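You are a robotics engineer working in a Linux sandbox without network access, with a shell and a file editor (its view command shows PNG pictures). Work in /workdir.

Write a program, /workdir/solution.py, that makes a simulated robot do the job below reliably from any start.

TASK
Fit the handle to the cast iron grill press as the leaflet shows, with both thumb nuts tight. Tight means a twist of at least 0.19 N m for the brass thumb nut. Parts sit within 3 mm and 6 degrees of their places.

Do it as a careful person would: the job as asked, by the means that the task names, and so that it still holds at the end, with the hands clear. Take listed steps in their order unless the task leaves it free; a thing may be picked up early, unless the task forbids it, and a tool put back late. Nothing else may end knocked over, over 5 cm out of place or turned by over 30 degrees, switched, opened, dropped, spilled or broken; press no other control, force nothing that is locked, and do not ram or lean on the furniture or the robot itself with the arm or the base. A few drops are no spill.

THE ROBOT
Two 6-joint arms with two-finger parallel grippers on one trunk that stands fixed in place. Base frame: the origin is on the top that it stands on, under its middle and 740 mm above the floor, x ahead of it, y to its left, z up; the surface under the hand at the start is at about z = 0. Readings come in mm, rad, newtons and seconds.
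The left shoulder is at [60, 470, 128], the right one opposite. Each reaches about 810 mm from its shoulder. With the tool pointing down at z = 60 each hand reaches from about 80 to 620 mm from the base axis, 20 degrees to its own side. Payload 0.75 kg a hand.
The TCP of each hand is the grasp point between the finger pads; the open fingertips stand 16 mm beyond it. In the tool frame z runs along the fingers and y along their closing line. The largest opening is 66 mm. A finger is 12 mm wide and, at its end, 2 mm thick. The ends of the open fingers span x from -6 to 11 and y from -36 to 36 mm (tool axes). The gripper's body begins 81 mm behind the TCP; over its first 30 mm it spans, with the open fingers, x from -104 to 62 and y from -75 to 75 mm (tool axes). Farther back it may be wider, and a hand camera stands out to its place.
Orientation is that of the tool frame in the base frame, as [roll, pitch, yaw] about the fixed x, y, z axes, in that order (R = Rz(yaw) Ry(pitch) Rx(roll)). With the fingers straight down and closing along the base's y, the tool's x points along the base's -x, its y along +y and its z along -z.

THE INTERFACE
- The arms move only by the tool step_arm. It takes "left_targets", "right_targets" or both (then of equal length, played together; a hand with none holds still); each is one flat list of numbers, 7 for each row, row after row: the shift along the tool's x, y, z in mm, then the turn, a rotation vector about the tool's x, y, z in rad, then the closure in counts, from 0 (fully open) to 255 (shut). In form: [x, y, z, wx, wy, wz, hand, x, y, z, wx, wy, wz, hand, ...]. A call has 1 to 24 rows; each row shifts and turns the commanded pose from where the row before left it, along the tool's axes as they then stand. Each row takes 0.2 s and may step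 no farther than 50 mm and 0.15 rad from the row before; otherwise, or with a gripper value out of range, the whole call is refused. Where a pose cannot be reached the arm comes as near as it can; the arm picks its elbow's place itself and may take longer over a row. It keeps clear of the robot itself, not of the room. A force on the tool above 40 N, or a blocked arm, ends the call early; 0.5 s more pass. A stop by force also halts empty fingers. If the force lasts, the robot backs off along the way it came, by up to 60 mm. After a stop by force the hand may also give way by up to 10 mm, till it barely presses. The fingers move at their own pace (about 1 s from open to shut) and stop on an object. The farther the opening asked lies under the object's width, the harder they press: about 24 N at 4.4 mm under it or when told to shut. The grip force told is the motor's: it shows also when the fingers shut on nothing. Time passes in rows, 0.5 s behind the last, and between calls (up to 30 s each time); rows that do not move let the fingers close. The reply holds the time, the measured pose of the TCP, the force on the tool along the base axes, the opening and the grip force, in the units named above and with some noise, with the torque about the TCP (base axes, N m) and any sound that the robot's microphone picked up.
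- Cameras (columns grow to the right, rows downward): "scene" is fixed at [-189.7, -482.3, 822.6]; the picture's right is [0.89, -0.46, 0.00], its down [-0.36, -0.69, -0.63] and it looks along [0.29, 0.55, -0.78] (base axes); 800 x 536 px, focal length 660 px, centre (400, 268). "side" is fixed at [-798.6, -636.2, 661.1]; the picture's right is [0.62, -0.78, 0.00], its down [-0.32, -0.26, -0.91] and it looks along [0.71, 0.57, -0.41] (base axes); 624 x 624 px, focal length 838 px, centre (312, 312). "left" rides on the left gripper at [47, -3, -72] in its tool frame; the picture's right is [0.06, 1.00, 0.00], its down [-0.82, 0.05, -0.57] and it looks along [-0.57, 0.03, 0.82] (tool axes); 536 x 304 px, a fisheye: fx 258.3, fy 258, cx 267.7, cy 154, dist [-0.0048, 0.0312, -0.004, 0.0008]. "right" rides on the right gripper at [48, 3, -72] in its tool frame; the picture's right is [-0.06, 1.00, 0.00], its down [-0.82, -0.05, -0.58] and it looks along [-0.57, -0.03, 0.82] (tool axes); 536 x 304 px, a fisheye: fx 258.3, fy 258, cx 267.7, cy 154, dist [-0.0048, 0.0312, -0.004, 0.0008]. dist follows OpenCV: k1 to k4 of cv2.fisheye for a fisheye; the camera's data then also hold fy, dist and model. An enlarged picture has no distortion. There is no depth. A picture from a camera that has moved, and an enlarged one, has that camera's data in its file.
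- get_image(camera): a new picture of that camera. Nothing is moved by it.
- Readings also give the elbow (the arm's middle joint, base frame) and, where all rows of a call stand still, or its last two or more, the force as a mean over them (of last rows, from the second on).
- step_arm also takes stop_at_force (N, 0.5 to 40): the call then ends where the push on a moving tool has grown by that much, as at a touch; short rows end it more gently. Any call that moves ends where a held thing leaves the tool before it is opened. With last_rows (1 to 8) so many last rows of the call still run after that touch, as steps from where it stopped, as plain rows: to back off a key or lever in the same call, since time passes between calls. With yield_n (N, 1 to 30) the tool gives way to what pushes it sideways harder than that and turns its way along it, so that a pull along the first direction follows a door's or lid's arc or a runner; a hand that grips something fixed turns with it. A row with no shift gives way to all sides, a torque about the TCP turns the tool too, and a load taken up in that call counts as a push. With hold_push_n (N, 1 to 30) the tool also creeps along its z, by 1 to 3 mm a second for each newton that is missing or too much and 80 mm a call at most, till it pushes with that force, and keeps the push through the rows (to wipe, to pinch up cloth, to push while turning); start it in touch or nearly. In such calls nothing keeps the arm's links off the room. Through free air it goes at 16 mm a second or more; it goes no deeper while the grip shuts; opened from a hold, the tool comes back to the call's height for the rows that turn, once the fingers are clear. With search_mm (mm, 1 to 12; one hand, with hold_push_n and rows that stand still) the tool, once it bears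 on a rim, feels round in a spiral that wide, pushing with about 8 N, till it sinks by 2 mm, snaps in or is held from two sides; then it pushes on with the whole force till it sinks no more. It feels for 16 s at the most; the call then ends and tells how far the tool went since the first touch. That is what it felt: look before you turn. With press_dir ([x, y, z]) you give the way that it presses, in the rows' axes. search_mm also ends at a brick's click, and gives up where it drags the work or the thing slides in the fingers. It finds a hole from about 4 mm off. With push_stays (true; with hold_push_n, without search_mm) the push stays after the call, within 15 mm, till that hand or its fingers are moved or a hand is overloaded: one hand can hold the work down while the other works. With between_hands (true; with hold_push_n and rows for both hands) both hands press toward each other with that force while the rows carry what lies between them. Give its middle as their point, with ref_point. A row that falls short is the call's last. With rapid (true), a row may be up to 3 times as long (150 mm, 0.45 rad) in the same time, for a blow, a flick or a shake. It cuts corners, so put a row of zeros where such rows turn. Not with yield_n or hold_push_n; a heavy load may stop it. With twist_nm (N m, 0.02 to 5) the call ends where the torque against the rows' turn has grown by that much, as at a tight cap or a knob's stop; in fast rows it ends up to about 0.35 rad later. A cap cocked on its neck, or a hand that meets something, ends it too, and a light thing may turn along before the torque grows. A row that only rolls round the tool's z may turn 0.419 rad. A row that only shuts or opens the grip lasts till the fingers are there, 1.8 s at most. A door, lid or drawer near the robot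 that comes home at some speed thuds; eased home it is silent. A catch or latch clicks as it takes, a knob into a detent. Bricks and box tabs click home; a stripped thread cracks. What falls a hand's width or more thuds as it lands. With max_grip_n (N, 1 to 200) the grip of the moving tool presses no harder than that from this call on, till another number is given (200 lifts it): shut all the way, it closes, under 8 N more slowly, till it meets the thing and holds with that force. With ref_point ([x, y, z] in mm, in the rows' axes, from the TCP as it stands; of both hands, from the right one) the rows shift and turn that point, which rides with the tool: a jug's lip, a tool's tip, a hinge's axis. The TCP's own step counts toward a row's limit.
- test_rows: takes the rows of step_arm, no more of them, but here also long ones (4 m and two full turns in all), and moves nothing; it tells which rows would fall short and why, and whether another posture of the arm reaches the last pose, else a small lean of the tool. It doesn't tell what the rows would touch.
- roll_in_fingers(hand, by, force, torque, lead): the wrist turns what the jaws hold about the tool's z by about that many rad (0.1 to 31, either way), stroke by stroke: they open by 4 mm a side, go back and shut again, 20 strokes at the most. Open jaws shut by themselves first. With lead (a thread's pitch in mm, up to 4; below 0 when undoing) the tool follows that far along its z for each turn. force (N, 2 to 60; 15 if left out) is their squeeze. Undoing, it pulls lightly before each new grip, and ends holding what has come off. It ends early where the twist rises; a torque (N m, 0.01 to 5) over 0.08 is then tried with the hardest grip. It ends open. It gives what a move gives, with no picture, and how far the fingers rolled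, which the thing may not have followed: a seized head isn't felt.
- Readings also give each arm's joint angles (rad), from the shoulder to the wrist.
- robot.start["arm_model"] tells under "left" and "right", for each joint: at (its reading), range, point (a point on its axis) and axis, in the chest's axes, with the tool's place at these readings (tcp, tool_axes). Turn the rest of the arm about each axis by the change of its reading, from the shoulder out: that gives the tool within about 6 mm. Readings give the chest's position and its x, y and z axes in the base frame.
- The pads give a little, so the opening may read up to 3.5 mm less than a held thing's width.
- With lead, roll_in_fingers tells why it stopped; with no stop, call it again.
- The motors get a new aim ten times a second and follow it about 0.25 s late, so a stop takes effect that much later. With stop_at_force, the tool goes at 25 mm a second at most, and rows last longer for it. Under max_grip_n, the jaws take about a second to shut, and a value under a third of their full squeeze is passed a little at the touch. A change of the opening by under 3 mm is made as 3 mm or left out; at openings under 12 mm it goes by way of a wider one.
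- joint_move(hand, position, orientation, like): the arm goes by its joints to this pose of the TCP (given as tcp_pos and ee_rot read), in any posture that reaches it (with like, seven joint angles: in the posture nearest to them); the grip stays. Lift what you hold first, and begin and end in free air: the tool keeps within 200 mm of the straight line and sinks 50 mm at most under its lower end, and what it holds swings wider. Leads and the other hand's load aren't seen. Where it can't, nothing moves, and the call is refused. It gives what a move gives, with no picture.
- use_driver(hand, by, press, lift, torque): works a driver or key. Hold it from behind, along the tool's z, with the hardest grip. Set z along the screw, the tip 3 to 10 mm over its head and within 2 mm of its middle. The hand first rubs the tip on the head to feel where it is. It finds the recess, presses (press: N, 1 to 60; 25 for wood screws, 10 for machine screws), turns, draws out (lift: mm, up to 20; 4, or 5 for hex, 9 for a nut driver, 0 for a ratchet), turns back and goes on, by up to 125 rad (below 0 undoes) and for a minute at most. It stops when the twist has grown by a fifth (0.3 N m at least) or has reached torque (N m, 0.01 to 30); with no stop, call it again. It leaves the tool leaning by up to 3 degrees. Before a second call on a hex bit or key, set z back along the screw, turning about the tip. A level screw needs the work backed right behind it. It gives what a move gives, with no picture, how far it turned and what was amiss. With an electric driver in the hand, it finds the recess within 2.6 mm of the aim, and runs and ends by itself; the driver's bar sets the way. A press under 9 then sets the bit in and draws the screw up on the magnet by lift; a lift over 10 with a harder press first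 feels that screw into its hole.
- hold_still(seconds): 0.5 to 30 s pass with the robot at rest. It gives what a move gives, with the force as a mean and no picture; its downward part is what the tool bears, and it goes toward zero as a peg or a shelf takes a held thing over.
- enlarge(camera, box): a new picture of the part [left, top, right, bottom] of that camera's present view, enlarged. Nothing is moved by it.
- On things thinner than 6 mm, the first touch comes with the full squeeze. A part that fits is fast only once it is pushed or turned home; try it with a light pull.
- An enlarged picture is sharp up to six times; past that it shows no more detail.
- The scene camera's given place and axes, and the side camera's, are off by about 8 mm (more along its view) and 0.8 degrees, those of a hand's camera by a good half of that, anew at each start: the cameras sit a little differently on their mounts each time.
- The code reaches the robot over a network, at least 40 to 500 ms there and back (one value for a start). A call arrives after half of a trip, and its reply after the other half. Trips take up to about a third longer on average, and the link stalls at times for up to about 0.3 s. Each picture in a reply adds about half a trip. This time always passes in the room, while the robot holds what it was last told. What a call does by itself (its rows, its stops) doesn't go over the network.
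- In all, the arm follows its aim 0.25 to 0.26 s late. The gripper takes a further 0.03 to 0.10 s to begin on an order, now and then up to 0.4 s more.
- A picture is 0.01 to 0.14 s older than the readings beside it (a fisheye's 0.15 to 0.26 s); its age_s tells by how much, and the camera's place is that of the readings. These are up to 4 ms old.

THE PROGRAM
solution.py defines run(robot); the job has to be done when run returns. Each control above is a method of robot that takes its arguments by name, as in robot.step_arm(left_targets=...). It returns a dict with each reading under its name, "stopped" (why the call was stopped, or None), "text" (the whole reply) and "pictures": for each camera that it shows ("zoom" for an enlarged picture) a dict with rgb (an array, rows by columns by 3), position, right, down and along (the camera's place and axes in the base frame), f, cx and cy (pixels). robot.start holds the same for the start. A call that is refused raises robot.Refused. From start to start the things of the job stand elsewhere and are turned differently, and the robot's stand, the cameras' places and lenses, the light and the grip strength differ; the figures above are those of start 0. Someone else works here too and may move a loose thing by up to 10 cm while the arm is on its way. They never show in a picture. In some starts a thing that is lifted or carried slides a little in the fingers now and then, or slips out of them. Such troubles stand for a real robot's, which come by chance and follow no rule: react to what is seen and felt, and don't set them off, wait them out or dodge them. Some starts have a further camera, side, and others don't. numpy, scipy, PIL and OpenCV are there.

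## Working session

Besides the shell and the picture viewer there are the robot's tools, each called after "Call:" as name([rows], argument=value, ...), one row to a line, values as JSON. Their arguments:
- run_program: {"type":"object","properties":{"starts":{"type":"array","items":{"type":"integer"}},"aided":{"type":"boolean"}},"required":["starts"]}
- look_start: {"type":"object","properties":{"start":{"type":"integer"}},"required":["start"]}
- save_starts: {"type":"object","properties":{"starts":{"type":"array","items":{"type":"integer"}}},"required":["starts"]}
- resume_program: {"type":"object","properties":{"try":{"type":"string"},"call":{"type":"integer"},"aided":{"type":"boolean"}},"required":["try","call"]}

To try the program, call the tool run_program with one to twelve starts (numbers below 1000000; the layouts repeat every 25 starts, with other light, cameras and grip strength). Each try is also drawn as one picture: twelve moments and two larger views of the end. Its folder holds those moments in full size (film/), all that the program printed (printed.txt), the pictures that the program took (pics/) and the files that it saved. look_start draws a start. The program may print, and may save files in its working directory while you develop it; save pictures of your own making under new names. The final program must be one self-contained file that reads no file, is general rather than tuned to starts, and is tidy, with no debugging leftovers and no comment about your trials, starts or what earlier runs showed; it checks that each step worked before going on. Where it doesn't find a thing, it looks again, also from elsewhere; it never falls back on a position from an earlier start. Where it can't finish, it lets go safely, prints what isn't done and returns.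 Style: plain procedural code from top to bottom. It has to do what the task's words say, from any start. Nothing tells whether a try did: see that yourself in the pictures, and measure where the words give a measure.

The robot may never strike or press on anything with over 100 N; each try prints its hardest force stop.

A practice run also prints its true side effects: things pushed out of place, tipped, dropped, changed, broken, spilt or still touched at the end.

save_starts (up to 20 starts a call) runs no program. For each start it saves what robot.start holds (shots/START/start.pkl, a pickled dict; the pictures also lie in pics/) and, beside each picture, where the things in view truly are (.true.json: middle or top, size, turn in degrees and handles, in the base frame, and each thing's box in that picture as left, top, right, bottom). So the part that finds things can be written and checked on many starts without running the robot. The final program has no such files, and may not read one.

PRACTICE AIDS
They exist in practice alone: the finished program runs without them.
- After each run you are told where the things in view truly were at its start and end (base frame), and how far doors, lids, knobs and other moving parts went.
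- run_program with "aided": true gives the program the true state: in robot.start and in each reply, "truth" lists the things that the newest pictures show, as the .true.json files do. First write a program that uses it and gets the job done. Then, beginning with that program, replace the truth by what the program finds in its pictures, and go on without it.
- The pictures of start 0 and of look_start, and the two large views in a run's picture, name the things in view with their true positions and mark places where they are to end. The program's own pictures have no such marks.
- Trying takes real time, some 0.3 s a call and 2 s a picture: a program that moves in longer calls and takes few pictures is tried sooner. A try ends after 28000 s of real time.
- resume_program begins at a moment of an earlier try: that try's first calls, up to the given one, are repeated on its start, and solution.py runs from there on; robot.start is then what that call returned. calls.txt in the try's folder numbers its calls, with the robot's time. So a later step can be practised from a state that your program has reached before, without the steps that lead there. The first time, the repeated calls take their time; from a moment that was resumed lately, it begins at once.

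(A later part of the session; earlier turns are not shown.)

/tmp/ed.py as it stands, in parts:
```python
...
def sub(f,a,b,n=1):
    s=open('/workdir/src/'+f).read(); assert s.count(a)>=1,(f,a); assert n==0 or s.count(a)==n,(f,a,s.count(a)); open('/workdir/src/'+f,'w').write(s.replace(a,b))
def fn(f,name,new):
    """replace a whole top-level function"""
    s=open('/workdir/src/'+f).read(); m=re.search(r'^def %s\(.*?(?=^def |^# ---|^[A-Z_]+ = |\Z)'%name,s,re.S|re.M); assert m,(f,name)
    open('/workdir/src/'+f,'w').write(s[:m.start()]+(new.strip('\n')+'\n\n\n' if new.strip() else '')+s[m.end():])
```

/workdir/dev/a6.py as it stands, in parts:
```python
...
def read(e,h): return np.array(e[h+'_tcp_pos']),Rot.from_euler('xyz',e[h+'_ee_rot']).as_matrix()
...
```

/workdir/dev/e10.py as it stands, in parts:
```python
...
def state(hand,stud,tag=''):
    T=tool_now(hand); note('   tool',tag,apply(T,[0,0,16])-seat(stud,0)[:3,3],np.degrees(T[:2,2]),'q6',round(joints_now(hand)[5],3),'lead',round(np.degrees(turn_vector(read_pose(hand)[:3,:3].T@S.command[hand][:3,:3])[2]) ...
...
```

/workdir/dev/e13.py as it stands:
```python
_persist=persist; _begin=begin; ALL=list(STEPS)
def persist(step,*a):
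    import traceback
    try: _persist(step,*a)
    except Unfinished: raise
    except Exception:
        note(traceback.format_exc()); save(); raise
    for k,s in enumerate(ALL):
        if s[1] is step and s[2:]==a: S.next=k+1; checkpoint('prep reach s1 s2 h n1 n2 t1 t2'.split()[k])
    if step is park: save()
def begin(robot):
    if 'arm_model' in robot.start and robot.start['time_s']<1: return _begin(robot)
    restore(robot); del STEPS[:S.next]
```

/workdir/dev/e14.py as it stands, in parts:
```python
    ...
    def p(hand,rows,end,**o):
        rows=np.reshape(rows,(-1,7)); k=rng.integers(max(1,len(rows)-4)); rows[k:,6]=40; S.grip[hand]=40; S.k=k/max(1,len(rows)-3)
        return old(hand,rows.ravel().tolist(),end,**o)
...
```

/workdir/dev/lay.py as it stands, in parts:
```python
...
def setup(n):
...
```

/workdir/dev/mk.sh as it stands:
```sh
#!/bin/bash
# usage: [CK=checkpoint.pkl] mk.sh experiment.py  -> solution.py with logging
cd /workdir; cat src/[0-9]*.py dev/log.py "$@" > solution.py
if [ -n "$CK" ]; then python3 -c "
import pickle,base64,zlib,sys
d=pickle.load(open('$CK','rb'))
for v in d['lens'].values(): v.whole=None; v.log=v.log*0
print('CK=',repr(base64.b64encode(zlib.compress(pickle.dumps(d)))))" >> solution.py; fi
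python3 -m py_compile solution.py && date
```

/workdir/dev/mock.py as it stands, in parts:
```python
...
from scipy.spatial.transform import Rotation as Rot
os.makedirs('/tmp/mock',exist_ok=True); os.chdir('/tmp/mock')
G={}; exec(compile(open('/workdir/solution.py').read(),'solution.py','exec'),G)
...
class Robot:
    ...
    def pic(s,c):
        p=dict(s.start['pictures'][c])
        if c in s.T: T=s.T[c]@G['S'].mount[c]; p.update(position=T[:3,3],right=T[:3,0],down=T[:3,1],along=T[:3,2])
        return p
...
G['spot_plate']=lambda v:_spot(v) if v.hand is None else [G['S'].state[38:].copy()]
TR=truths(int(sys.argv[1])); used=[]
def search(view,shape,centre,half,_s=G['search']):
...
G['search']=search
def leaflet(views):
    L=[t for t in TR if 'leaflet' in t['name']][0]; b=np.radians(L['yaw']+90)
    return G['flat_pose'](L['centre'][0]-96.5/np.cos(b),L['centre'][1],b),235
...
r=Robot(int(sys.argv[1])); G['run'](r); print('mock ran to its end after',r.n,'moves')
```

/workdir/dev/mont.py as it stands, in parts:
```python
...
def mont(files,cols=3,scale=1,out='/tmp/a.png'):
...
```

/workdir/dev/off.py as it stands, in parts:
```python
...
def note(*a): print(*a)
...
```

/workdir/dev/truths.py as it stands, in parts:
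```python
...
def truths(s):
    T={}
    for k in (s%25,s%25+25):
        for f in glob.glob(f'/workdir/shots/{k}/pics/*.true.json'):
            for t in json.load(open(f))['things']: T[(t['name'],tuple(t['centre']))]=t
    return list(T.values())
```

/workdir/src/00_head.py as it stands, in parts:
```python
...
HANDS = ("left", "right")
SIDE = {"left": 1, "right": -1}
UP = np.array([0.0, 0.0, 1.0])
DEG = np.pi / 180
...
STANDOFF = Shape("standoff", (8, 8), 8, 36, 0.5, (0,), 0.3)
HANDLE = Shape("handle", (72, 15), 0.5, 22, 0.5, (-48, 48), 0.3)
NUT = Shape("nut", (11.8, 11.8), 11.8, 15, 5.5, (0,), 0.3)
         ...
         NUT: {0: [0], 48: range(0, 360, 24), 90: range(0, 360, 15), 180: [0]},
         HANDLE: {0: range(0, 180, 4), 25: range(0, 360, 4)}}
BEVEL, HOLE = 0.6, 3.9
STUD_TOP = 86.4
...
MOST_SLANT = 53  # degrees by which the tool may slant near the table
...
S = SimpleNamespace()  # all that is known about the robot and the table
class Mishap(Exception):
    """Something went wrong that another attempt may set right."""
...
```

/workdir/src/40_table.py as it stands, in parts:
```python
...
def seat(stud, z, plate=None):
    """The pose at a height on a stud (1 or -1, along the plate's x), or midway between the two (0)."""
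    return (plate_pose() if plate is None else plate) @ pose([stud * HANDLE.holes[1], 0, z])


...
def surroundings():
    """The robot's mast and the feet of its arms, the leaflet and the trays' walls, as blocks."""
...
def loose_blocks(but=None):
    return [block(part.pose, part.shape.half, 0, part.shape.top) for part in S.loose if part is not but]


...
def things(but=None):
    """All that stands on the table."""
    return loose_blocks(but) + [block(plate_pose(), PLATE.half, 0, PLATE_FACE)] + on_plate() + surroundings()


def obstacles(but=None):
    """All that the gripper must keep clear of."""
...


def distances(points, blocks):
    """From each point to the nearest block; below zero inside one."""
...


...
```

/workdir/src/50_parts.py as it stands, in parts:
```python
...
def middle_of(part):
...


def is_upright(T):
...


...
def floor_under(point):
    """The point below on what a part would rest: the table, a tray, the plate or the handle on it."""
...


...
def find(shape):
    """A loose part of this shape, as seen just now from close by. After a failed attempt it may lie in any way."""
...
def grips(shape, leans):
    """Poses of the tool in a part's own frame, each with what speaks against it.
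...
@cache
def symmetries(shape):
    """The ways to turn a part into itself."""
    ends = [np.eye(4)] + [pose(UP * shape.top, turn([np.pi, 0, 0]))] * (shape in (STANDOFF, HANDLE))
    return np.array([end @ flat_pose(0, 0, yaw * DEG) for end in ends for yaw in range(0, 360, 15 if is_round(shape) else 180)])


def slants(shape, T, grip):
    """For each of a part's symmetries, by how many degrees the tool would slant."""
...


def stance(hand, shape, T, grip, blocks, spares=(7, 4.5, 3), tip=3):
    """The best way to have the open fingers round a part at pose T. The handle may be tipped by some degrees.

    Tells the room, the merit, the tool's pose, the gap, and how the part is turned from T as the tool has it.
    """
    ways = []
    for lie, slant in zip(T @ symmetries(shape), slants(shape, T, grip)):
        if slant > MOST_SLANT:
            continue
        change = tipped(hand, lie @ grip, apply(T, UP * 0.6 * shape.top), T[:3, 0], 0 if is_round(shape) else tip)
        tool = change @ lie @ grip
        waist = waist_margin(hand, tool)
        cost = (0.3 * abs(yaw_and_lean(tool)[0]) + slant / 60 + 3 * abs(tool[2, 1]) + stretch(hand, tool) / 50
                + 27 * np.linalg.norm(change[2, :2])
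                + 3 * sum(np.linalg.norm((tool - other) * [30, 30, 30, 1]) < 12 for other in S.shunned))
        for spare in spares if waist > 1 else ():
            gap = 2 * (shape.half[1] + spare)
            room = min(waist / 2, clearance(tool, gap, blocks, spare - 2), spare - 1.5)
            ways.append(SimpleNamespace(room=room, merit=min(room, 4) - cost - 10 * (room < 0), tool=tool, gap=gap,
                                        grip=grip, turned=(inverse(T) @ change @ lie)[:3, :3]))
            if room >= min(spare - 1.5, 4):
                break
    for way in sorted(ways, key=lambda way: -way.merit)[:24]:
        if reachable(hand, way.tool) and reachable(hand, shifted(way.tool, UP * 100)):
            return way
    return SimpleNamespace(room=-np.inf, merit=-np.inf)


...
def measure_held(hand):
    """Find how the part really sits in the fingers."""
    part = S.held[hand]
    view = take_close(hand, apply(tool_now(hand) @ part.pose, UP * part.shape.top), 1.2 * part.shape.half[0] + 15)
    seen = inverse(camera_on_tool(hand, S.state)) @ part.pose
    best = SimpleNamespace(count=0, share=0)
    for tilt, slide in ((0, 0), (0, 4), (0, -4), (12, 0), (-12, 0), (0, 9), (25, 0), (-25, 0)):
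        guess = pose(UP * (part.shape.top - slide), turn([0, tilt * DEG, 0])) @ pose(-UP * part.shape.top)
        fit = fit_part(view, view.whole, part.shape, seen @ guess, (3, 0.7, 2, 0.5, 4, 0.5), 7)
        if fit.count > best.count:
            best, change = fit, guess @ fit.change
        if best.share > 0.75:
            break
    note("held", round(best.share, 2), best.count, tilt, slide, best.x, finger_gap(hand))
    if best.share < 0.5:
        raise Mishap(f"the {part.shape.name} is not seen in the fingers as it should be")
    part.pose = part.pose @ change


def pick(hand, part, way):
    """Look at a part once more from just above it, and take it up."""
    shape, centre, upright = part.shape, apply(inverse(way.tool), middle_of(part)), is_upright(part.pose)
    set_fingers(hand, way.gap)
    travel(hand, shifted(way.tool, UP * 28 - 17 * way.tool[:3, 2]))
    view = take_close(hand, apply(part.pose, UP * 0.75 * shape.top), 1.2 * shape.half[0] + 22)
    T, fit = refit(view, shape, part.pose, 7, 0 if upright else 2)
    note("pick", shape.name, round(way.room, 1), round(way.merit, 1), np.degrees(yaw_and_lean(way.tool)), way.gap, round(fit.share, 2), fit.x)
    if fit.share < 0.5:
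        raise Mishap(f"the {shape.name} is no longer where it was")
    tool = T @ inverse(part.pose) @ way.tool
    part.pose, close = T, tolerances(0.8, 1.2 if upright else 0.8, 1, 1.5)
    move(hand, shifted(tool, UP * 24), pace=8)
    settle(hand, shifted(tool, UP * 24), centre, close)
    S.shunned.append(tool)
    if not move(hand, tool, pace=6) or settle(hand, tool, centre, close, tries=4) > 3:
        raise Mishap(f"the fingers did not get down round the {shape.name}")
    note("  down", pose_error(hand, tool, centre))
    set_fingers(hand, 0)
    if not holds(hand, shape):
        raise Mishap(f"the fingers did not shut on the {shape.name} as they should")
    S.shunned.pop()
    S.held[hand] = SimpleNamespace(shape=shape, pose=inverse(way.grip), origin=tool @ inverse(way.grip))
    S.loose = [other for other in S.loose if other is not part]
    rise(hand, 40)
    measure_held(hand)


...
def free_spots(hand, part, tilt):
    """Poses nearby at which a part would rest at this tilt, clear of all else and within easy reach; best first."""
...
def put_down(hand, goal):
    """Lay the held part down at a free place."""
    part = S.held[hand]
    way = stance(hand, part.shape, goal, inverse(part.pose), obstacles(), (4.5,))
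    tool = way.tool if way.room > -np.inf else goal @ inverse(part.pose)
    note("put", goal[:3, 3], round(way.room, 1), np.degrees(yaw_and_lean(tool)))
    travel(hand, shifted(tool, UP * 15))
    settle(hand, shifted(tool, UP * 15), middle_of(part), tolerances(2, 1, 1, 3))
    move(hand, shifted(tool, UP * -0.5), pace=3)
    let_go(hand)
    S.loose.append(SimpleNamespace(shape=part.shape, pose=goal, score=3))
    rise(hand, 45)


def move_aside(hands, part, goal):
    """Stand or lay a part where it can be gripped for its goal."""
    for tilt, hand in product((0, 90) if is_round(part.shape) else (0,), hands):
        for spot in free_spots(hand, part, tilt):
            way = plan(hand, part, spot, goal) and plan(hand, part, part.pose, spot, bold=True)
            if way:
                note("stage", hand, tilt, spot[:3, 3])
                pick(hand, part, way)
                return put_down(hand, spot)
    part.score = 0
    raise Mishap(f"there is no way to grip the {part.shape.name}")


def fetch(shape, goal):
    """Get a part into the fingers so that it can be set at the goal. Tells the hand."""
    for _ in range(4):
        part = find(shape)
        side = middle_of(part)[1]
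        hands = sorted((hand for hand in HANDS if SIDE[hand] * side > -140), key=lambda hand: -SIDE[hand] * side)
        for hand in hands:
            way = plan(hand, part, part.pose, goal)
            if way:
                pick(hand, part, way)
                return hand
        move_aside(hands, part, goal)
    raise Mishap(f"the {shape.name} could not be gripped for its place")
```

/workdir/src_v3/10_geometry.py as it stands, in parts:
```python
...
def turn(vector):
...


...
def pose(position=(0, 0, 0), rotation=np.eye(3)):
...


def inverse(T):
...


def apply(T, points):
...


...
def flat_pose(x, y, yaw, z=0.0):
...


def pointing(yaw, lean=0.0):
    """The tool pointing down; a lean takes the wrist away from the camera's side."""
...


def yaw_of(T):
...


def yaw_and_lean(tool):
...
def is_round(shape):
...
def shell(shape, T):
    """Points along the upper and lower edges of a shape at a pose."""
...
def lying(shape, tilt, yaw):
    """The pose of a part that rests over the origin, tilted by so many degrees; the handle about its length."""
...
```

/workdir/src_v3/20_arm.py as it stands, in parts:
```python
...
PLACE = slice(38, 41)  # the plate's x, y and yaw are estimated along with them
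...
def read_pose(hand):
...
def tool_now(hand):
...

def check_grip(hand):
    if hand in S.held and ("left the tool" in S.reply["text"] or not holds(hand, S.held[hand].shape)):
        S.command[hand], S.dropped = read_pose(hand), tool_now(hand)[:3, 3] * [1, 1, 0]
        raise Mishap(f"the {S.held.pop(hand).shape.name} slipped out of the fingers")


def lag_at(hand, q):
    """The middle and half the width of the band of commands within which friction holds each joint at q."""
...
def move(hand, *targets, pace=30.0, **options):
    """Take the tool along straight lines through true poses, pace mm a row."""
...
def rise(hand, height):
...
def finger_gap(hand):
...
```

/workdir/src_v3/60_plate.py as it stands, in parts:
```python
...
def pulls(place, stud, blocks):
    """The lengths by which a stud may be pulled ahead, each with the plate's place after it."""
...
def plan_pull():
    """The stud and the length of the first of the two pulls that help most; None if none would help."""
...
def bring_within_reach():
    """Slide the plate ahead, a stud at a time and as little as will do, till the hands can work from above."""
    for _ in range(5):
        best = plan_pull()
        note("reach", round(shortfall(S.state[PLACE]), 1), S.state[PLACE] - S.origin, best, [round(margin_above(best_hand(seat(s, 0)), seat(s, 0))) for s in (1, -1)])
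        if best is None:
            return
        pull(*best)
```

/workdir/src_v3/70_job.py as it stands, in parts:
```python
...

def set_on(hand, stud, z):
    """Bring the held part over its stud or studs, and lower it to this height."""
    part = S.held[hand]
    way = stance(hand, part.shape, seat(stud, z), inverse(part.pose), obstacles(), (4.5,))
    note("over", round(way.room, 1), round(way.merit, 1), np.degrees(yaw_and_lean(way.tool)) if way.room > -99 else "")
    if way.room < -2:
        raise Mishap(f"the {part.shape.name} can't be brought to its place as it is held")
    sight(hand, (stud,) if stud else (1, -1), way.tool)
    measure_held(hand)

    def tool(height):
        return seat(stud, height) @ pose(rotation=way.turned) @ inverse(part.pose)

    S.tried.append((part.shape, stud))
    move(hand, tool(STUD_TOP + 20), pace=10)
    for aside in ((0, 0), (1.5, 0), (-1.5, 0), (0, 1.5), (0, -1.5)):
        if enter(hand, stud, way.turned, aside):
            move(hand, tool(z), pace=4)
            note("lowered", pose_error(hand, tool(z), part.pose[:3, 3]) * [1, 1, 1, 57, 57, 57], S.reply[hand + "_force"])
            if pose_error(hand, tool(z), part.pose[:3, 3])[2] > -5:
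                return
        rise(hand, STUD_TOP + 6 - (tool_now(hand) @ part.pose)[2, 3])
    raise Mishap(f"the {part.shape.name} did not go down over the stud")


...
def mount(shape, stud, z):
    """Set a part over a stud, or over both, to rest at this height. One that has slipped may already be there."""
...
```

```bash
cd /workdir && python3 - <<'E'
s=open('dev/mock.py').read()
a=s.index("TR=truths(int(sys.argv[1])); used=[]"); b=s.index("def leaflet(views)")
s=s[:a]+'''TR=truths(int(sys.argv[1])); NS=types.SimpleNamespace; S=G['S']; UP=G['UP']; import time
rng=np.random.default_rng(int(sys.argv[2]) if len(sys.argv)>2 else 0); SLIPS=[int(sys.argv[3]) if len(sys.argv)>3 else 0]
W=[NS(shape=sh,pose=G['flat_pose'](*t['centre'][:2],np.radians(t['yaw'])*(sh is G['HANDLE']),4)) for t in TR for sh in (G['NUT'],G['STANDOFF'],G['HANDLE']) if sh.name in t['name'] and 'tray' not in t['name']]
mid=G['middle_of']
def search(view,shape,centre,half,_s=G['search']):
    if view.hand is None: return _s(view,shape,centre,half)
    if shape.name=='tray': return [(0.9,G['flat_pose'](*t['centre'][:2],np.radians(t['yaw']))) for t in TR if 'tray' in t['name'] and t['size'][0]==2*shape.half[0]]
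    return [(0.9,p.pose) for p in W if p.shape is shape and p.pose[2,2]>0.99]
G['search']=search
G['suspects']=lambda shape,centre:[mid(p) for p in W if p.shape is shape and np.abs(mid(p)-centre).max()<200][::-1]
def fit_fallen(views,shape,place):
    c=[p for p in W if p.shape is shape and np.linalg.norm(mid(p)-place)<22]
    return NS(pose=c[0].pose,merit=100) if c and views else NS(pose=np.eye(4),merit=0)
G['fit_fallen']=fit_fallen
def fall(shape,near):
    for _ in range(500):
        tilt=rng.choice({'nut':[0,90,90,180,180],'standoff':[0,90,90,90,58],'handle':[0,0,20]}[shape.name])
        xy=near[:2]+rng.normal(0,30,2); T=G['pose'](G['floor_under'](np.r_[xy,0]))@G['lying'](shape,tilt,rng.uniform(0,7)); pts=G['shell'](shape,T)
        blocks=G['things']()+[G['block'](p.pose,p.shape.half,0,p.shape.top) for p in W]
        if G['distances'](pts,blocks).min()>-0.3: break
    W.append(NS(shape=shape,pose=T)); G['note']('FELL',shape.name,tilt,mid(W[-1]),round(G['yaw_of'](T)*57))
_pick=G['pick']
def pick(hand,part,way):
    _pick(hand,part,way); k=int(np.argmin([np.linalg.norm(mid(p)-mid(part)) for p in W])); W.pop(k)
    if SLIPS[0] and rng.random()<0.5:
        SLIPS[0]-=1; s=rng.random(); near=mid(part)*s+(1-s)*G['plate_pose']()[:3,3]; S.held.pop(hand); S.dropped=near*[1,1,0]; fall(part.shape,near); raise G['Mishap']('slipped')
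G['pick']=pick
_put=G['put_down']
def put(hand,goal):
    sh=S.held[hand].shape; _put(hand,goal); W.append(NS(shape=sh,pose=goal))
G['put_down']=put
G['is_on']=lambda *a:False
def timed(name):
    f=G[name]
    def g(*a,**k):
        t=time.time()
        try: return f(*a,**k)
        finally:
            if time.time()-t>8: G['note']('SLOW',name,round(time.time()-t))
    G[name]=g
timed('plan'); timed('move_aside')
'''+s[b:]
s=s.replace("os.makedirs('/tmp/mock',exist_ok=True); os.chdir('/tmp/mock')","D='/tmp/mock/'+'_'.join(sys.argv[1:]); os.makedirs(D,exist_ok=True); os.chdir(D)")
open('dev/mock.py','w').write(s)
E
rm -rf /tmp/mock; dev/mk.sh dev/e13.py; time (timeout 280 python3 dev/mock.py 0 2>&1 | tail -5 | cut -c1-200 &  timeout 280 python3 dev/mock.py 22 1 3 2>&1 | tail -5 | cut -c1-200; wait); grep -E "FELL|MISHAP|SLOW|stage|put|pick|over" /tmp/mock/22_1_3/notes.txt | cut -c1-150
```

```text
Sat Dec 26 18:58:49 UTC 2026
Stopped because the standoff did not go down over the stud. Not done: set the first standoff, set the second standoff, set the handle, set the first nut, set the second nut, tighten the first nut, tig
mock ran to its end after 414 moves
Stopped because the standoff did not go down over the stud. Not done: set the first standoff, set the second standoff, set the handle, set the first nut, set the second nut, tighten the first nut, tig
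mock ran to its end after 374 moves
[126 0s] pick standoff 5.5 3.6 [-0. 24.] 30 1 [0. 0. 0. 0. 0. 0.]
[132 0s] over 3.0 1.2 [59.26 24.  ]
[180 0s] MISHAP the standoff did not go down over the stud
[181 0s] put [ 59. 233.   4.] 3.0 [-0. 24.]
[203 0s] pick standoff 5.5 3.6 [-0. 24.] 30 1 [0. 0. 0. 0. 0. 0.]
[209 0s] over 3.0 1.2 [59.26 24.  ]
[257 0s] MISHAP the standoff did not go down over the stud
[258 0s] put [ 59.  233.    4.1] 3.0 [-0. 24.]
[280 0s] pick standoff 5.5 3.6 [-0. 24.] 30 1 [0. 0. 0. 0. 0. 0.]
[286 0s] FELL standoff 90 [ 78.74 201.62  11.85] 163
[286 0s] MISHAP slipped
[303 0s] stage left 0 [178.  312.    0.1]
[310 0s] pick standoff 1.0 -0.1 [74.12 42.  ] 30 1 [0. 0. 0. 0. 0. 0.]
[316 0s] put [178.  312.    0.1] 2.2 [-150.  -48.]
[323 0s] SLOW move_aside 13
[341 0s] pick standoff 5.5 3.6 [-15.  18.] 30 1 [0. 0. 0. 0. 0. 0.]
[347 0s] FELL standoff 0 [197.11 220.44  22.1 ] 161
[347 0s] MISHAP slipped
[369 0s] pick standoff 1.6 1.3 [ -3.32 -18.  ] 25.0 1 [0. 0. 0. 0. 0. 0.]
[375 0s] FELL standoff 0 [105.11 -46.28  18.1 ] -142
[375 0s] MISHAP slipped
[401 0s] pick standoff 4.3 3.7 [ 7.07 18.  ] 30 1 [0. 0. 0. 0. 0. 0.]
[407 0s] over 3.0 2.7 [-0.74 18.  ]
[455 0s] MISHAP the standoff did not go down over the stud
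[456 0s] put [105.11 -46.28   0.1 ] 3.0 [ 7.07 18.  ]
[478 0s] pick standoff 4.3 3.7 [ 7.07 18.  ] 30 1 [0. 0. 0. 0. 0. 0.]
[484 0s] over 3.0 2.7 [-0.74 18.  ]
[532 0s] MISHAP the standoff did not go down over the stud
[533 0s] put [105.11 -46.28   0.1 ] 3.0 [ 7.07 18.  ]
[555 0s] pick standoff 4.3 3.7 [ 7.07 18.  ] 30 1 [0. 0. 0. 0. 0. 0.]
[561 0s] over 3.0 2.7 [-0.74 18.  ]
[609 0s] MISHAP the standoff did not go down over the stud
[610 0s] put [105.11 -46.28   0.1 ] 3.0 [ 7.07 18.  ]
real	0m44.318s
user	1m13.840s
sys	0m1.280s
```

```bash
cd /workdir && grep -E "settled|entered|lowered|down" /tmp/mock/0/notes.txt | head -12 | cut -c1-150
```

```text
[107 0s]   down [ 0.   -0.02 -0.01 -0.   -0.    0.  ]
[121 0s] settled 0.4 [ 0.02 -0.17 -0.32 -0.16  0.03  0.28]
[126 0s] entered [ -0.83   3.19 -15.59   1.54   0.41  -0.05] 0.0 [-0.2, 0.2, -0.8]
[129 0s] settled 0.4 [ 0.02 -0.17 -0.32 -0.16  0.03  0.28]
[134 0s] entered [ -0.83   3.18 -15.64   1.54   0.41  -0.05] 0.0 [-0.2, 0.2, -0.8]
[137 0s] settled 0.4 [ 0.02 -0.17 -0.32 -0.16  0.03  0.28]
[142 0s] entered [ -0.84   3.19 -15.49   1.53   0.41  -0.05] 0.0 [-0.2, 0.2, -0.8]
[145 0s] settled 0.4 [ 0.02 -0.17 -0.32 -0.16  0.03  0.28]
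[150 0s] entered [ -0.84   3.18 -15.56   1.53   0.41  -0.05] 0.0 [-0.2, 0.2, -0.8]
[153 0s] settled 0.4 [ 0.02 -0.17 -0.32 -0.17  0.03  0.28]
[158 0s] entered [ -0.83   3.19 -15.52   1.53   0.41  -0.05] 0.0 [-0.2, 0.2, -0.8]
[159 0s] MISHAP the standoff did not go down over the stud
```

```bash
cd /workdir && python3 - <<'E'
s=open('dev/mock.py').read()
s=s.replace("T=s.T[c]@G['S'].mount[c];","T=G['pose'](s.r[c+'_tcp_pos'],Rot.from_euler('xyz',s.r[c+'_ee_rot']).as_matrix())@G['S'].mount[c];")
open('dev/mock.py','w').write(s)
E
cat > dev/mocks.sh <<'E'
#!/bin/bash
# usage: mocks.sh "0 1 2" seed slips
cd /workdir; echo $1 | tr ' ' '\n' | xargs -P2 -I{} bash -c "echo {} \$(timeout 270 python3 dev/mock.py {} $2 $3 2>&1 | tail -4 | cut -c1-110 | tr '\n' '|')"
E
chmod +x dev/mocks.sh; rm -rf /tmp/mock; time dev/mocks.sh "0 1 2 3 4 5 6 7 8 9 10 11 12" 1 3
```

```text
1 The handle is fitted and both nuts are tight.|mock ran to its end after 370 moves|
2 The handle is fitted and both nuts are tight.|mock ran to its end after 406 moves|
3 The handle is fitted and both nuts are tight.|mock ran to its end after 305 moves|
0
5 The handle is fitted and both nuts are tight.|mock ran to its end after 378 moves|
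6 The handle is fitted and both nuts are tight.|mock ran to its end after 352 moves|
7 The handle is fitted and both nuts are tight.|mock ran to its end after 314 moves|
8 The handle is fitted and both nuts are tight.|mock ran to its end after 356 moves|
9 The handle is fitted and both nuts are tight.|mock ran to its end after 348 moves|
10 The handle is fitted and both nuts are tight.|mock ran to its end after 306 moves|
4
11 The handle is fitted and both nuts are tight.|mock ran to its end after 303 moves|
12 The handle is fitted and both nuts are tight.|mock ran to its end after 339 moves|
real	8m13.839s
user	16m6.499s
sys	0m7.149s
```

```bash
cd /tmp/mock; grep -E "FELL|MISHAP|SLOW|stage|put|pick|over" 0_1_3/notes.txt 4_1_3/notes.txt | cut -c1-130; grep -hE "SLOW|MISHAP" */notes.txt | grep -v slipped | cut -d']' -f2 | sort | uniq -c
```

```text
0_1_3/notes.txt:[83 0s] pick standoff 5.5 3.7 [-0. 18.] 30 1 [0. 0. 0. 0. 0. 0.]
0_1_3/notes.txt:[88 0s] over 3.0 2.2 [76.3 18. ]
0_1_3/notes.txt:[114 0s] pick standoff 5.5 3.7 [-0. 18.] 30 1 [0. 0. 0. 0. 0. 0.]
0_1_3/notes.txt:[119 0s] over 3.0 2.7 [ 1.3 18. ]
0_1_3/notes.txt:[144 0s] pick handle 5.5 3.4 [87.  6.] 44 1 [0. 0. 0. 0. 0. 0.]
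0_1_3/notes.txt:[149 0s] FELL handle 20 [138.89 188.16  19.56] 121
0_1_3/notes.txt:[149 0s] MISHAP slipped
0_1_3/notes.txt:[166 0s] pick handle 4.0 2.3 [-58.4    6.38] 44 1 [0. 0. 0. 0. 0. 0.]
0_1_3/notes.txt:[171 0s] FELL handle 0 [165.06  -6.24  23.1 ] 105
0_1_3/notes.txt:[171 0s] MISHAP slipped
0_1_3/notes.txt:[189 0s] pick handle 5.5 3.4 [-74.79  12.  ] 44 1 [0. 0. 0. 0. 0. 0.]
0_1_3/notes.txt:[194 0s] over 3.0 2.3 [-88.7  12. ]
0_1_3/notes.txt:[224 0s] pick nut 4.7 4.0 [-0.  0.] 37.6 1 [0. 0. 0. 0. 0. 0.]
0_1_3/notes.txt:[229 0s] FELL nut 180 [ 143.17 -137.6     7.5 ] 29
0_1_3/notes.txt:[229 0s] MISHAP slipped
0_1_3/notes.txt:[242 0s] SLOW move_aside 155
0_1_3/notes.txt:[242 0s] MISHAP there is no way to grip the nut
0_1_3/notes.txt:[255 0s] pick nut 4.1 3.8 [-0. 12.] 37.6 1 [0. 0. 0. 0. 0. 0.]
0_1_3/notes.txt:[260 0s] over 3.0 2.8 [ 1.3 12. ]
4_1_3/notes.txt:[119 0s] pick standoff 3.7 3.6 [-0.  6.] 30 1 [0. 0. 0. 0. 0. 0.]
4_1_3/notes.txt:[124 0s] over 3.0 2.9 [-0.29  6.  ]
4_1_3/notes.txt:[145 0s] stage left 0 [190.  156.    0.1]
4_1_3/notes.txt:[151 0s] pick standoff 4.4 2.4 [-150.  -48.] 30 1 [0. 0. 0. 0. 0. 0.]
4_1_3/notes.txt:[156 0s] put [190.  156.    0.1] 3.0 [-90. -48.]
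4_1_3/notes.txt:[176 0s] pick standoff 5.5 3.5 [-45. -18.] 30 1 [0. 0. 0. 0. 0. 0.]
4_1_3/notes.txt:[181 0s] FELL standoff 90 [201.45 132.25   7.85] 163
4_1_3/notes.txt:[181 0s] MISHAP slipped
4_1_3/notes.txt:[194 0s] SLOW move_aside 60
4_1_3/notes.txt:[194 0s] MISHAP there is no way to grip the standoff
4_1_3/notes.txt:[202 0s] SLOW move_aside 60
4_1_3/notes.txt:[202 0s] MISHAP there is no way to grip the standoff
4_1_3/notes.txt:[210 0s] SLOW move_aside 54
4_1_3/notes.txt:[210 0s] MISHAP there is no way to grip the standoff
4_1_3/notes.txt:[218 0s] SLOW move_aside 64
4_1_3/notes.txt:[218 0s] MISHAP there is no way to grip the standoff
      1  MISHAP there is no way to grip the nut
      4  MISHAP there is no way to grip the standoff
      1  SLOW move_aside 155
      1  SLOW move_aside 24
      1  SLOW move_aside 54
      2  SLOW move_aside 60
      1  SLOW move_aside 64
      1  SLOW move_aside 69
```

```bash
cd /workdir && python3 - <<'E'
import sys; sys.path.insert(0,'dev')
from ed import *
fn('20_arm.py','holds','''
def span(shape, grip):
    """How wide a part is between the fingers, with the tool at this pose in the part's frame."""
    return shape.top if abs(grip[2, 1]) > 0.7 else 2 * shape.half[1]


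def holds(hand, shape, grip=np.eye(4)):
    return -3 < finger_gap(hand) - span(shape, grip) < 1
''')
fn('20_arm.py','check_grip','''
def check_grip(hand):
    part = S.held.get(hand)
    if part and ("left the tool" in S.reply["text"] or not holds(hand, part.shape, inverse(part.pose))):
        S.command[hand], S.dropped = read_pose(hand), tool_now(hand)[:3, 3] * [1, 1, 0]
        raise Mishap(f"the {S.held.pop(hand).shape.name} slipped out of the fingers")
''')
sub('50_parts.py','''@cache
def symmetries''','''def end_grips(shape):
    """The grips on the two faces that have the holes."""
    for yaw in (0, np.pi):
        R = turn([-np.pi / 2, 0, 0]) @ pointing(yaw)
        yield pose([0, shape.half[1] - 8, shape.top / 2] - R @ [3.5, 0, 12], R), 0.5


@cache
def symmetries''')
sub('50_parts.py','gap = 2 * (shape.half[1] + spare)','gap = span(shape, grip) + 2 * spare')
fn('50_parts.py','plan','''
def plan(hand, part, start, goal):
    """The best way to take a part at one pose so that it can be set down at another; None if there is none."""
    shape, blocks, best, merit = part.shape, obstacles(but=part), None, -np.inf
    leans = range(-30, 31 if is_upright(start) or shape is HANDLE else MOST_SLANT, 6)
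    choices = [(cost, [slants(shape, T, grip).min() for T in (start, goal)], grip) for grip, cost in grips(shape, leans)]
    for cost, slant, grip in sorted(choices, key=lambda choice: choice[0] + sum(choice[1]) / 60):
        if max(slant) > MOST_SLANT or merit > 6.9 - cost - sum(slant) / 60:
            continue
        taking = stance(hand, shape, start, grip, blocks, tip=8)
        if taking.room > 0 and taking.merit + 3 - cost > merit:
            setting = stance(hand, shape, goal, grip, blocks, (4.5,))
            if setting.room > 0 and taking.merit + setting.merit - cost > merit:
                best, merit = taking, taking.merit + setting.merit - cost
    return best
''')
sub('50_parts.py','if not holds(hand, shape):\n        raise Mishap(f"the fingers did not shut on the','if not holds(hand, shape, way.grip):\n        raise Mishap(f"the fingers did not shut on the')
sub('50_parts.py','''    rise(hand, 40)
    measure_held(hand)
''','''    rise(hand, 40)
''')
sub('60_plate.py','''    part = S.held[hand]
    way = stance(hand, part.shape, seat(stud, z)''','''    part = S.held[hand]
    measure_held(hand)
    way = stance(hand, part.shape, seat(stud, z)''') if 'def set_on' in open('src/60_plate.py').read() else sub('70_job.py','''    part = S.held[hand]
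    way = stance(hand, part.shape, seat(stud, z)''','''    part = S.held[hand]
    measure_held(hand)
    way = stance(hand, part.shape, seat(stud, z)''')
sub('50_parts.py','''score=3))
    rise(hand, 45)''','''score=3))
    move(hand, tool_now(hand) @ pose([0, 0, -20]), pace=6)
    rise(hand, 30)''')
fn('50_parts.py','move_aside','''
def plan_aside(hands, part, goal):
    """How to stand or lay a part where it is easier to grip for its goal: the hand, the way and the new pose.

    Where nothing else will do, the fingers may brush what is beside the part.
    """
    shape, blocks = part.shape, obstacles(but=part)
    choices = [*grips(shape, range(-180, 180, 6) if is_round(shape) else range(-48, 49, 6)), *end_grips(shape)]
    ways = [(hand, cost, stance(hand, shape, part.pose, grip, blocks, tip=18)) for hand in hands for grip, cost in choices]
    ways.sort(key=lambda item: item[1] - item[2].merit)
    for least, tilt, hand in product((0.8, -1.5), SET_DOWN[shape], hands):
        fitting = [way for other, _, way in ways if other == hand and way.room > least
                   and slants(shape, lying(shape, tilt, 0), way.grip).min() < MOST_SLANT][:12]
        for spot in free_spots(hand, part, tilt) if fitting else ():
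            if tilt not in (0, 90) or plan(hand, part, spot, goal):
                for way in fitting:
                    if stance(hand, shape, spot, way.grip, blocks, (4.5,)).room > 0:
                        note("stage", hand, tilt, spot[:3, 3])
                        return hand, way, spot
    part.score = 0
    raise Mishap(f"there is no way to grip the {shape.name}")
''')
sub('50_parts.py','''        move_aside(hands, part, goal)
''','''        hand, way, spot = plan_aside(hands, part, goal)
        pick(hand, part, way)
        put_down(hand, spot)
''')
sub('50_parts.py','''    for _ in range(4):
        part = find(shape)''','''    for _ in range(5):
        part = find(shape)''')
sub('00_head.py','''25: range(0, 360, 4)}}
''','''25: range(0, 360, 4), 90: range(0, 180, 4)}}
# The tilts at which a part may be set aside, the most useful first. The handle falls flat from its second.
SET_DOWN = {STANDOFF: (0, 90), NUT: (0, 90, 180), HANDLE: (0, 42)}
''')
E
grep -n "def set_on" src/*; cat > dev/feas2.py <<'E'
import sys; sys.path.insert(0,'/workdir/dev')
from lay import *
import off
off.__dict__['note']=lambda *a:None
def prep(n):
    setup(n)
    for _ in range(5):
        b=plan_pull()
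        if b is None: break
        S.state[PLACE]=dict(pulls(S.state[PLACE].copy(),b[0],loose_blocks()+surroundings()))[b[1]]
def case(seed):
    rng=np.random.default_rng(seed); n=seed%25; prep(n)
    shape=[STANDOFF,STANDOFF,STANDOFF,NUT,NUT,HANDLE][rng.integers(6)]; second=rng.integers(2)
    order=[(STANDOFF,1,16),(STANDOFF,-1,16),(HANDLE,0,52),(NUT,1,80),(NUT,-1,80)]; k={STANDOFF:second,HANDLE:2,NUT:3+second}[shape]
    S.mounted=order[:k]
    for sh,_,_ in order[:k+1]:
        c=[p for p in S.loose if p.shape is sh]
        if c: part=c[rng.integers(len(c))]; S.loose=[p for p in S.loose if p is not part]
    goal=seat(*order[k][1:]); s=rng.random(); near=middle_of(part)*s+(1-s)*goal[:3,3]; blocks=things()
    tilt=rng.choice({'nut':[0,90,90,180,180],'standoff':[0,90,90,90,90],'handle':[0,0,90]}[shape.name])
    def place(xy,yaw): return pose(floor_under(np.r_[xy,0]))@lying(shape,tilt,yaw)
    def free(T): return distances(np.vstack([shell(shape,T),apply(T,UP*shape.top/2),shell(shape,T@pose(UP*shape.top/2)@np.diag([1,1,.01,1]))]),blocks).min()>-0.4
    for _ in range(2000):
        xy=near[:2]+rng.normal(0,30,2); yaw=rng.uniform(0,7)
        if free(place(xy,yaw)): break
    rolled=False
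    if tilt==90 and is_round(shape) and rng.random()<0.6:
        d=turn(UP*yaw)[:2,0]
        for _ in range(60):
            if not free(place(xy+d,yaw)):
                rolled=True
                for _ in range(40*(shape is STANDOFF)):
                    c=[(xy+turn(UP*y)[:2,0]*.5,y) for y in yaw+np.array([2,-2,4,-4])*DEG]; c=[x for x in c if free(place(*x))]
                    if c: xy,yaw=c[0]
                break
            xy=xy+d
    part=SimpleNamespace(shape=shape,pose=place(xy,yaw),score=2); S.loose.append(part)
    return part,goal,f'{seed} {shape.name} {tilt} {middle_of(part).round()} yaw {round(yaw/DEG)%360} {"rolled" if rolled else ""}'
def solve(part,goal):
    out=[]
    for _ in range(5):
        side=middle_of(part)[1]; hands=sorted((h for h in HANDS if SIDE[h]*side>-140),key=lambda h:-SIDE[h]*side)
        for h in hands:
            way=plan(h,part,part.pose,goal)
            if way: return out+[f'direct {h[0]} {way.room:.1f} {np.degrees(yaw_and_lean(way.tool)).round()}']
        try: h,way,spot=plan_aside(hands,part,goal)
        except Mishap: return out+['FAIL']
        t=round(np.degrees(np.arccos(spot[2,2]))); out.append(f'{h[0]} {way.room:.1f} {"end" if abs(way.grip[2,1])>.7 else ""} {np.degrees(yaw_and_lean(way.tool)).round()} ->{t}')
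        part.pose=spot if t!=42 else flat_pose(*spot[:2,3],yaw_of(spot),floor_under(spot[:3,3])[2])
    return out+['LOOP']
if __name__=='__main__':
    for seed in eval(sys.argv[1]):
        part,goal,txt=case(seed); t=time.time(); print(txt,solve(part,goal),round(time.time()-t),flush=True)
E
(timeout 560 python3 dev/feas2.py "range(0,100,2)" > /tmp/a0 2>&1 &); timeout 560 python3 dev/feas2.py "range(1,100,2)" > /tmp/a1 2>&1; sleep 5; cat /tmp/a0 /tmp/a1 | wc -l;  cat /tmp/a0 /tmp/a1 | grep -v "\['direct" | cut -c1-170
```

```text
src/70_job.py:34:def set_on(hand, stud, z):
60
4 nut 180 [  96. -173.   12.] yaw 322  ['r 1.3  [127. -48.] ->90', 'direct r 1.2 [-45. -48.]'] 14
6 standoff 90 [178. 102.   8.] yaw 33  ['FAIL'] 25
8 nut 180 [  81. -154.    8.] yaw 176  ['r 1.7  [-34.  18.] ->180', 'r 2.5  [0. 0.] ->180', 'r 2.5  [0. 0.] ->180', 'r 2.5  [0. 0.] ->180', 'r 2.5  [0. 0.] ->180', 'LOOP'
14 standoff 90 [  8. 135.   8.] yaw 220  ['FAIL'] 2
16 nut 90 [233. -14.  24.] yaw 322 rolled ['r 0.5 end [142. -15.] ->90', 'direct r 4.2 [ 90. -48.]'] 41
18 handle 90 [138.  77.  15.] yaw 226  ['l 1.6 end [46.  0.] ->42', 'direct l 5.0 [-44. -18.]'] 5
28 nut 180 [ 165. -153.   20.] yaw 138  ['r 1.1  [-72.  42.] ->90', 'direct r 5.5 [-45. -42.]'] 20
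34 standoff 90 [155.  29.  20.] yaw 316  ['r 0.9  [-134.  -18.] ->90', 'direct r 0.4 [135. -42.]'] 44
36 standoff 90 [104. 264.  12.] yaw 99 rolled ['FAIL'] 4
38 standoff 90 [114. 118.  12.] yaw 16  ['FAIL'] 28
42 standoff 90 [224.  19.  20.] yaw 31  ['r 2.8 end [-149.    0.] ->90', 'direct r 1.3 [ 90. -48.]'] 37
46 nut 90 [114. -99.  24.] yaw 300  ['FAIL'] 50
48 standoff 90 [264.  76.   8.] yaw 346  ['FAIL'] 76
50 nut 90 [ 256. -127.   12.] yaw 26  ['FAIL'] 42
54 standoff 90 [143. -38.  20.] yaw 12  ['FAIL'] 41
1 standoff 90 [147.  57.  20.] yaw 170  ['l 1.6  [-100.  -48.] ->0', 'direct l 5.5 [-0.  0.]'] 8
3 nut 180 [ 184. -239.   12.] yaw 192  ['r 1.3  [-48.  42.] ->90', 'direct r 4.2 [135. -48.]'] 10
5 nut 180 [216. -88.   7.] yaw 164  ['r 1.3  [ 89. -48.] ->90', 'direct r 5.5 [-90. -42.]'] 30
7 handle 90 [161. 117.  19.] yaw 350  ['l 5.5 end [-10.   0.] ->42', 'direct l 5.5 [-100.  -18.]'] 4
9 standoff 90 [128. 215.  12.] yaw 7  ['l 2.8 end [7. 0.] ->90', 'direct l 1.6 [180. -48.]'] 6
11 standoff 90 [131.  12.   8.] yaw 342 rolled ['FAIL'] 6
13 handle 90 [127. 125.  19.] yaw 12  ['FAIL'] 0
15 handle 90 [144.  23.  27.] yaw 59  ['l 1.8 end [-121.    0.] ->42', 'direct l 5.5 [-166.  -24.]'] 3
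17 nut 180 [ 199. -174.    8.] yaw 245  ['r 2.5  [80.  0.] ->180', 'r 1.3  [-75.  42.] ->90', 'direct r 1.1 [ 90. -48.]'] 16
19 nut 180 [ 156. -119.   20.] yaw 8  ['r 1.7  [-97.  18.] ->180', 'r 2.5  [-75.   0.] ->180', 'r 2.5  [-75.   0.] ->180', 'r 2.5  [-75.   0.] ->180', 'r 2.5  [-75.   0.]
21 standoff 90 [172. 138.   8.] yaw 107 rolled ['FAIL'] 44
23 standoff 90 [124. -52.   8.] yaw 340 rolled ['FAIL'] 6
25 nut 90 [165. -92.  24.] yaw 37  ['r -0.7  [127. -49.] ->0', 'direct r 4.8 [-0.  0.]'] 28
27 standoff 90 [133.  12.  20.] yaw 73  ['r 1.5  [163. -42.] ->0', 'direct r 5.5 [-0.  0.]'] 9
35 standoff 90 [109. 239.  12.] yaw 28 rolled ['FAIL'] 2
37 standoff 90 [218.  29.  20.] yaw 181  ['l 2.8 end [1. 0.] ->90', 'direct l 1.5 [ 45. -48.]'] 11
41 nut 90 [135.  16.  24.] yaw 205  ['l 0.8  [115.  34.] ->90', 'direct l 4.2 [-135.  -48.]'] 13
43 nut 90 [126.  18.  12.] yaw 302 rolled ['l -1.4  [-148.  -25.] ->90', 'direct l 4.2 [-90. -48.]'] 10
47 standoff 90 [54. 85.  8.] yaw 83 rolled ['FAIL'] 2
49 standoff 90 [71. 45.  8.] yaw 5  ['FAIL'] 3
51 standoff 90 [216.  33.  20.] yaw 87  ['FAIL'] 52
53 nut 90 [ 126. -164.   12.] yaw 329  ['r 2.3  [59. -6.] ->90', 'direct r 4.2 [135. -48.]'] 6
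55 handle 90 [213.  33.  27.] yaw 302  ['l 5.5 end [-58.   0.] ->42', 'direct l 5.5 [-73. -18.]'] 3
57 standoff 90 [142. 219.  12.] yaw 63  ['l 2.8  [-27.  -0.] ->90', 'direct l 1.6 [180. -48.]'] 7
59 nut 180 [147. -29.  20.] yaw 2  ['FAIL'] 6
61 standoff 90 [62. 52.  8.] yaw 77  ['FAIL'] 19
```

```bash
cd /workdir && cat > dev/feas3.py <<'E'
from feas2 import *
ims=[]
def top(part):
    im=np.full((330,400,3),255,np.uint8); P=lambda p:np.c_[200-np.atleast_2d(p)[:,1]*.55,260-np.atleast_2d(p)[:,0]*.7].astype(np.int32)
    for into,half in things():
        c=apply(inverse(into),np.array(list(product((-1,1),repeat=3)))*half)
        if half[0]>300: c=apply(S.leaflet[0],[[0,-half[1],0],[0,half[1],0]]); cv2.polylines(im,[P(c)],0,(200,0,0),2); continue
        cv2.polylines(im,[cv2.convexHull(P(c))],1,(0,0,0),1)
    cv2.fillPoly(im,[cv2.convexHull(P(shell(part.shape,part.pose)))],(0,180,0)); return im
for seed in eval(sys.argv[1]):
    part,goal,txt=case(seed); shape=part.shape; blocks=obstacles(but=part); side=middle_of(part)[1]
    ims.append(top(part)); cv2.putText(ims[-1],txt,(2,12),0,0.45,(0,0,255)); print(txt)
    for h in (h for h in HANDS if SIDE[h]*side>-140):
        ch=[*grips(shape,range(-180,180,6) if is_round(shape) else range(-48,49,6)),*end_grips(shape)]
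        ws=sorted((stance(h,shape,part.pose,g,blocks,tip=18) for g,c in ch),key=lambda w:-w.room); ok=[w for w in ws if w.room>-1.5]
        print('  ',h,len(ok),[(round(float(w.room),1),np.degrees(yaw_and_lean(w.tool)).round().tolist(),'end'*int(abs(w.grip[2,1])>.7)) for w in ws[:2] if w.room>-99])
mont(ims,4,1)
E
timeout 500 python3 dev/feas3.py "[6,14,36,38,46,48,50,54,11,13,21,23,35,47,51,59]" | cut -c1-150
```

```text
6 standoff 90 [178. 102.   8.] yaw 33 
   left 1 [(-1.3, [-57.0, -0.0], ''), (-1.5, [-57.0, -6.0], '')]
   right 0 [(-1.6, [123.0, -24.0], ''), (-1.8, [123.0, -18.0], '')]
14 standoff 90 [  8. 135.   8.] yaw 220 
   left 0 [(-1.6, [-140.0, -45.0], 'end'), (-1.6, [-140.0, -45.0], 'end')]
   right 0 []
36 standoff 90 [104. 264.  12.] yaw 99 rolled
   left 0 [(-2.9, [9.0, 0.0], ''), (-3.0, [-171.0, -6.0], '')]
38 standoff 90 [114. 118.  12.] yaw 16 
   left 16 [(-0.4, [-74.0, 0.0], ''), (-0.4, [-74.0, 0.0], '')]
   right 0 [(-1.6, [106.0, -31.0], ''), (-1.6, [106.0, -37.0], '')]
46 nut 90 [114. -99.  24.] yaw 300 
   left 0 [(-2.3, [-150.0, -30.0], ''), (-2.5, [-150.0, -37.0], '')]
   right 46 [(5.5, [-150.0, -19.0], ''), (5.5, [-150.0, -19.0], '')]
48 standoff 90 [264.  76.   8.] yaw 346 
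   left 43 [(1.9, [76.0, -18.0], ''), (1.8, [76.0, -24.0], '')]
   right 22 [(1.9, [76.0, -18.0], ''), (1.8, [76.0, -24.0], '')]
50 nut 90 [ 256. -127.   12.] yaw 26 
   left 0 [(-8.1, [-64.0, -24.0], ''), (-8.6, [-64.0, -24.0], '')]
   right 0 [(-1.7, [116.0, -8.0], ''), (-1.9, [116.0, -17.0], '')]
54 standoff 90 [143. -38.  20.] yaw 12 
   left 16 [(-0.4, [-78.0, -0.0], ''), (-0.4, [-78.0, -0.0], '')]
   right 19 [(-0.4, [-78.0, -0.0], ''), (-0.4, [-78.0, -0.0], '')]
11 standoff 90 [131.  12.   8.] yaw 342 rolled
   left 0 [(-1.6, [-18.0, 15.0], 'end'), (-1.6, [-18.0, 15.0], 'end')]
   right 0 [(-1.6, [-18.0, 15.0], 'end'), (-1.6, [-18.0, 15.0], 'end')]
13 handle 90 [127. 125.  19.] yaw 12 
   left 0 []
   right 0 []
21 standoff 90 [172. 138.   8.] yaw 107 rolled
   left 2 [(0.8, [-73.0, 0.0], 'end'), (0.8, [-73.0, 0.0], 'end')]
   right 0 [(-3.4, [-163.0, 7.0], ''), (-4.3, [-163.0, 0.0], '')]
23 standoff 90 [124. -52.   8.] yaw 340 rolled
   left 0 [(-3.5, [160.0, -30.0], 'end'), (-3.5, [160.0, -30.0], 'end')]
   right 0 [(-1.6, [-20.0, 15.0], 'end'), (-1.6, [-20.0, 15.0], 'end')]
35 standoff 90 [109. 239.  12.] yaw 28 rolled
   left 0 [(-3.4, [-152.0, -15.0], 'end'), (-3.4, [-152.0, -15.0], 'end')]
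47 standoff 90 [54. 85.  8.] yaw 83 rolled
   left 0 [(-3.1, [-7.0, 31.0], ''), (-3.2, [173.0, -31.0], '')]
   right 0 [(-3.9, [173.0, -43.0], ''), (-5.0, [173.0, -43.0], '')]
51 standoff 90 [216.  33.  20.] yaw 87 
   left 27 [(2.4, [-3.0, -0.0], ''), (2.2, [177.0, -12.0], '')]
   right 24 [(2.4, [-3.0, -0.0], ''), (2.2, [177.0, -12.0], '')]
59 nut 180 [147. -29.  20.] yaw 2 
   left 0 [(-9.1, [-13.0, 18.0], ''), (-9.3, [2.0, 24.0], '')]
   right 0 [(-9.1, [-13.0, 18.0], ''), (-9.1, [167.0, -12.0], '')]
```

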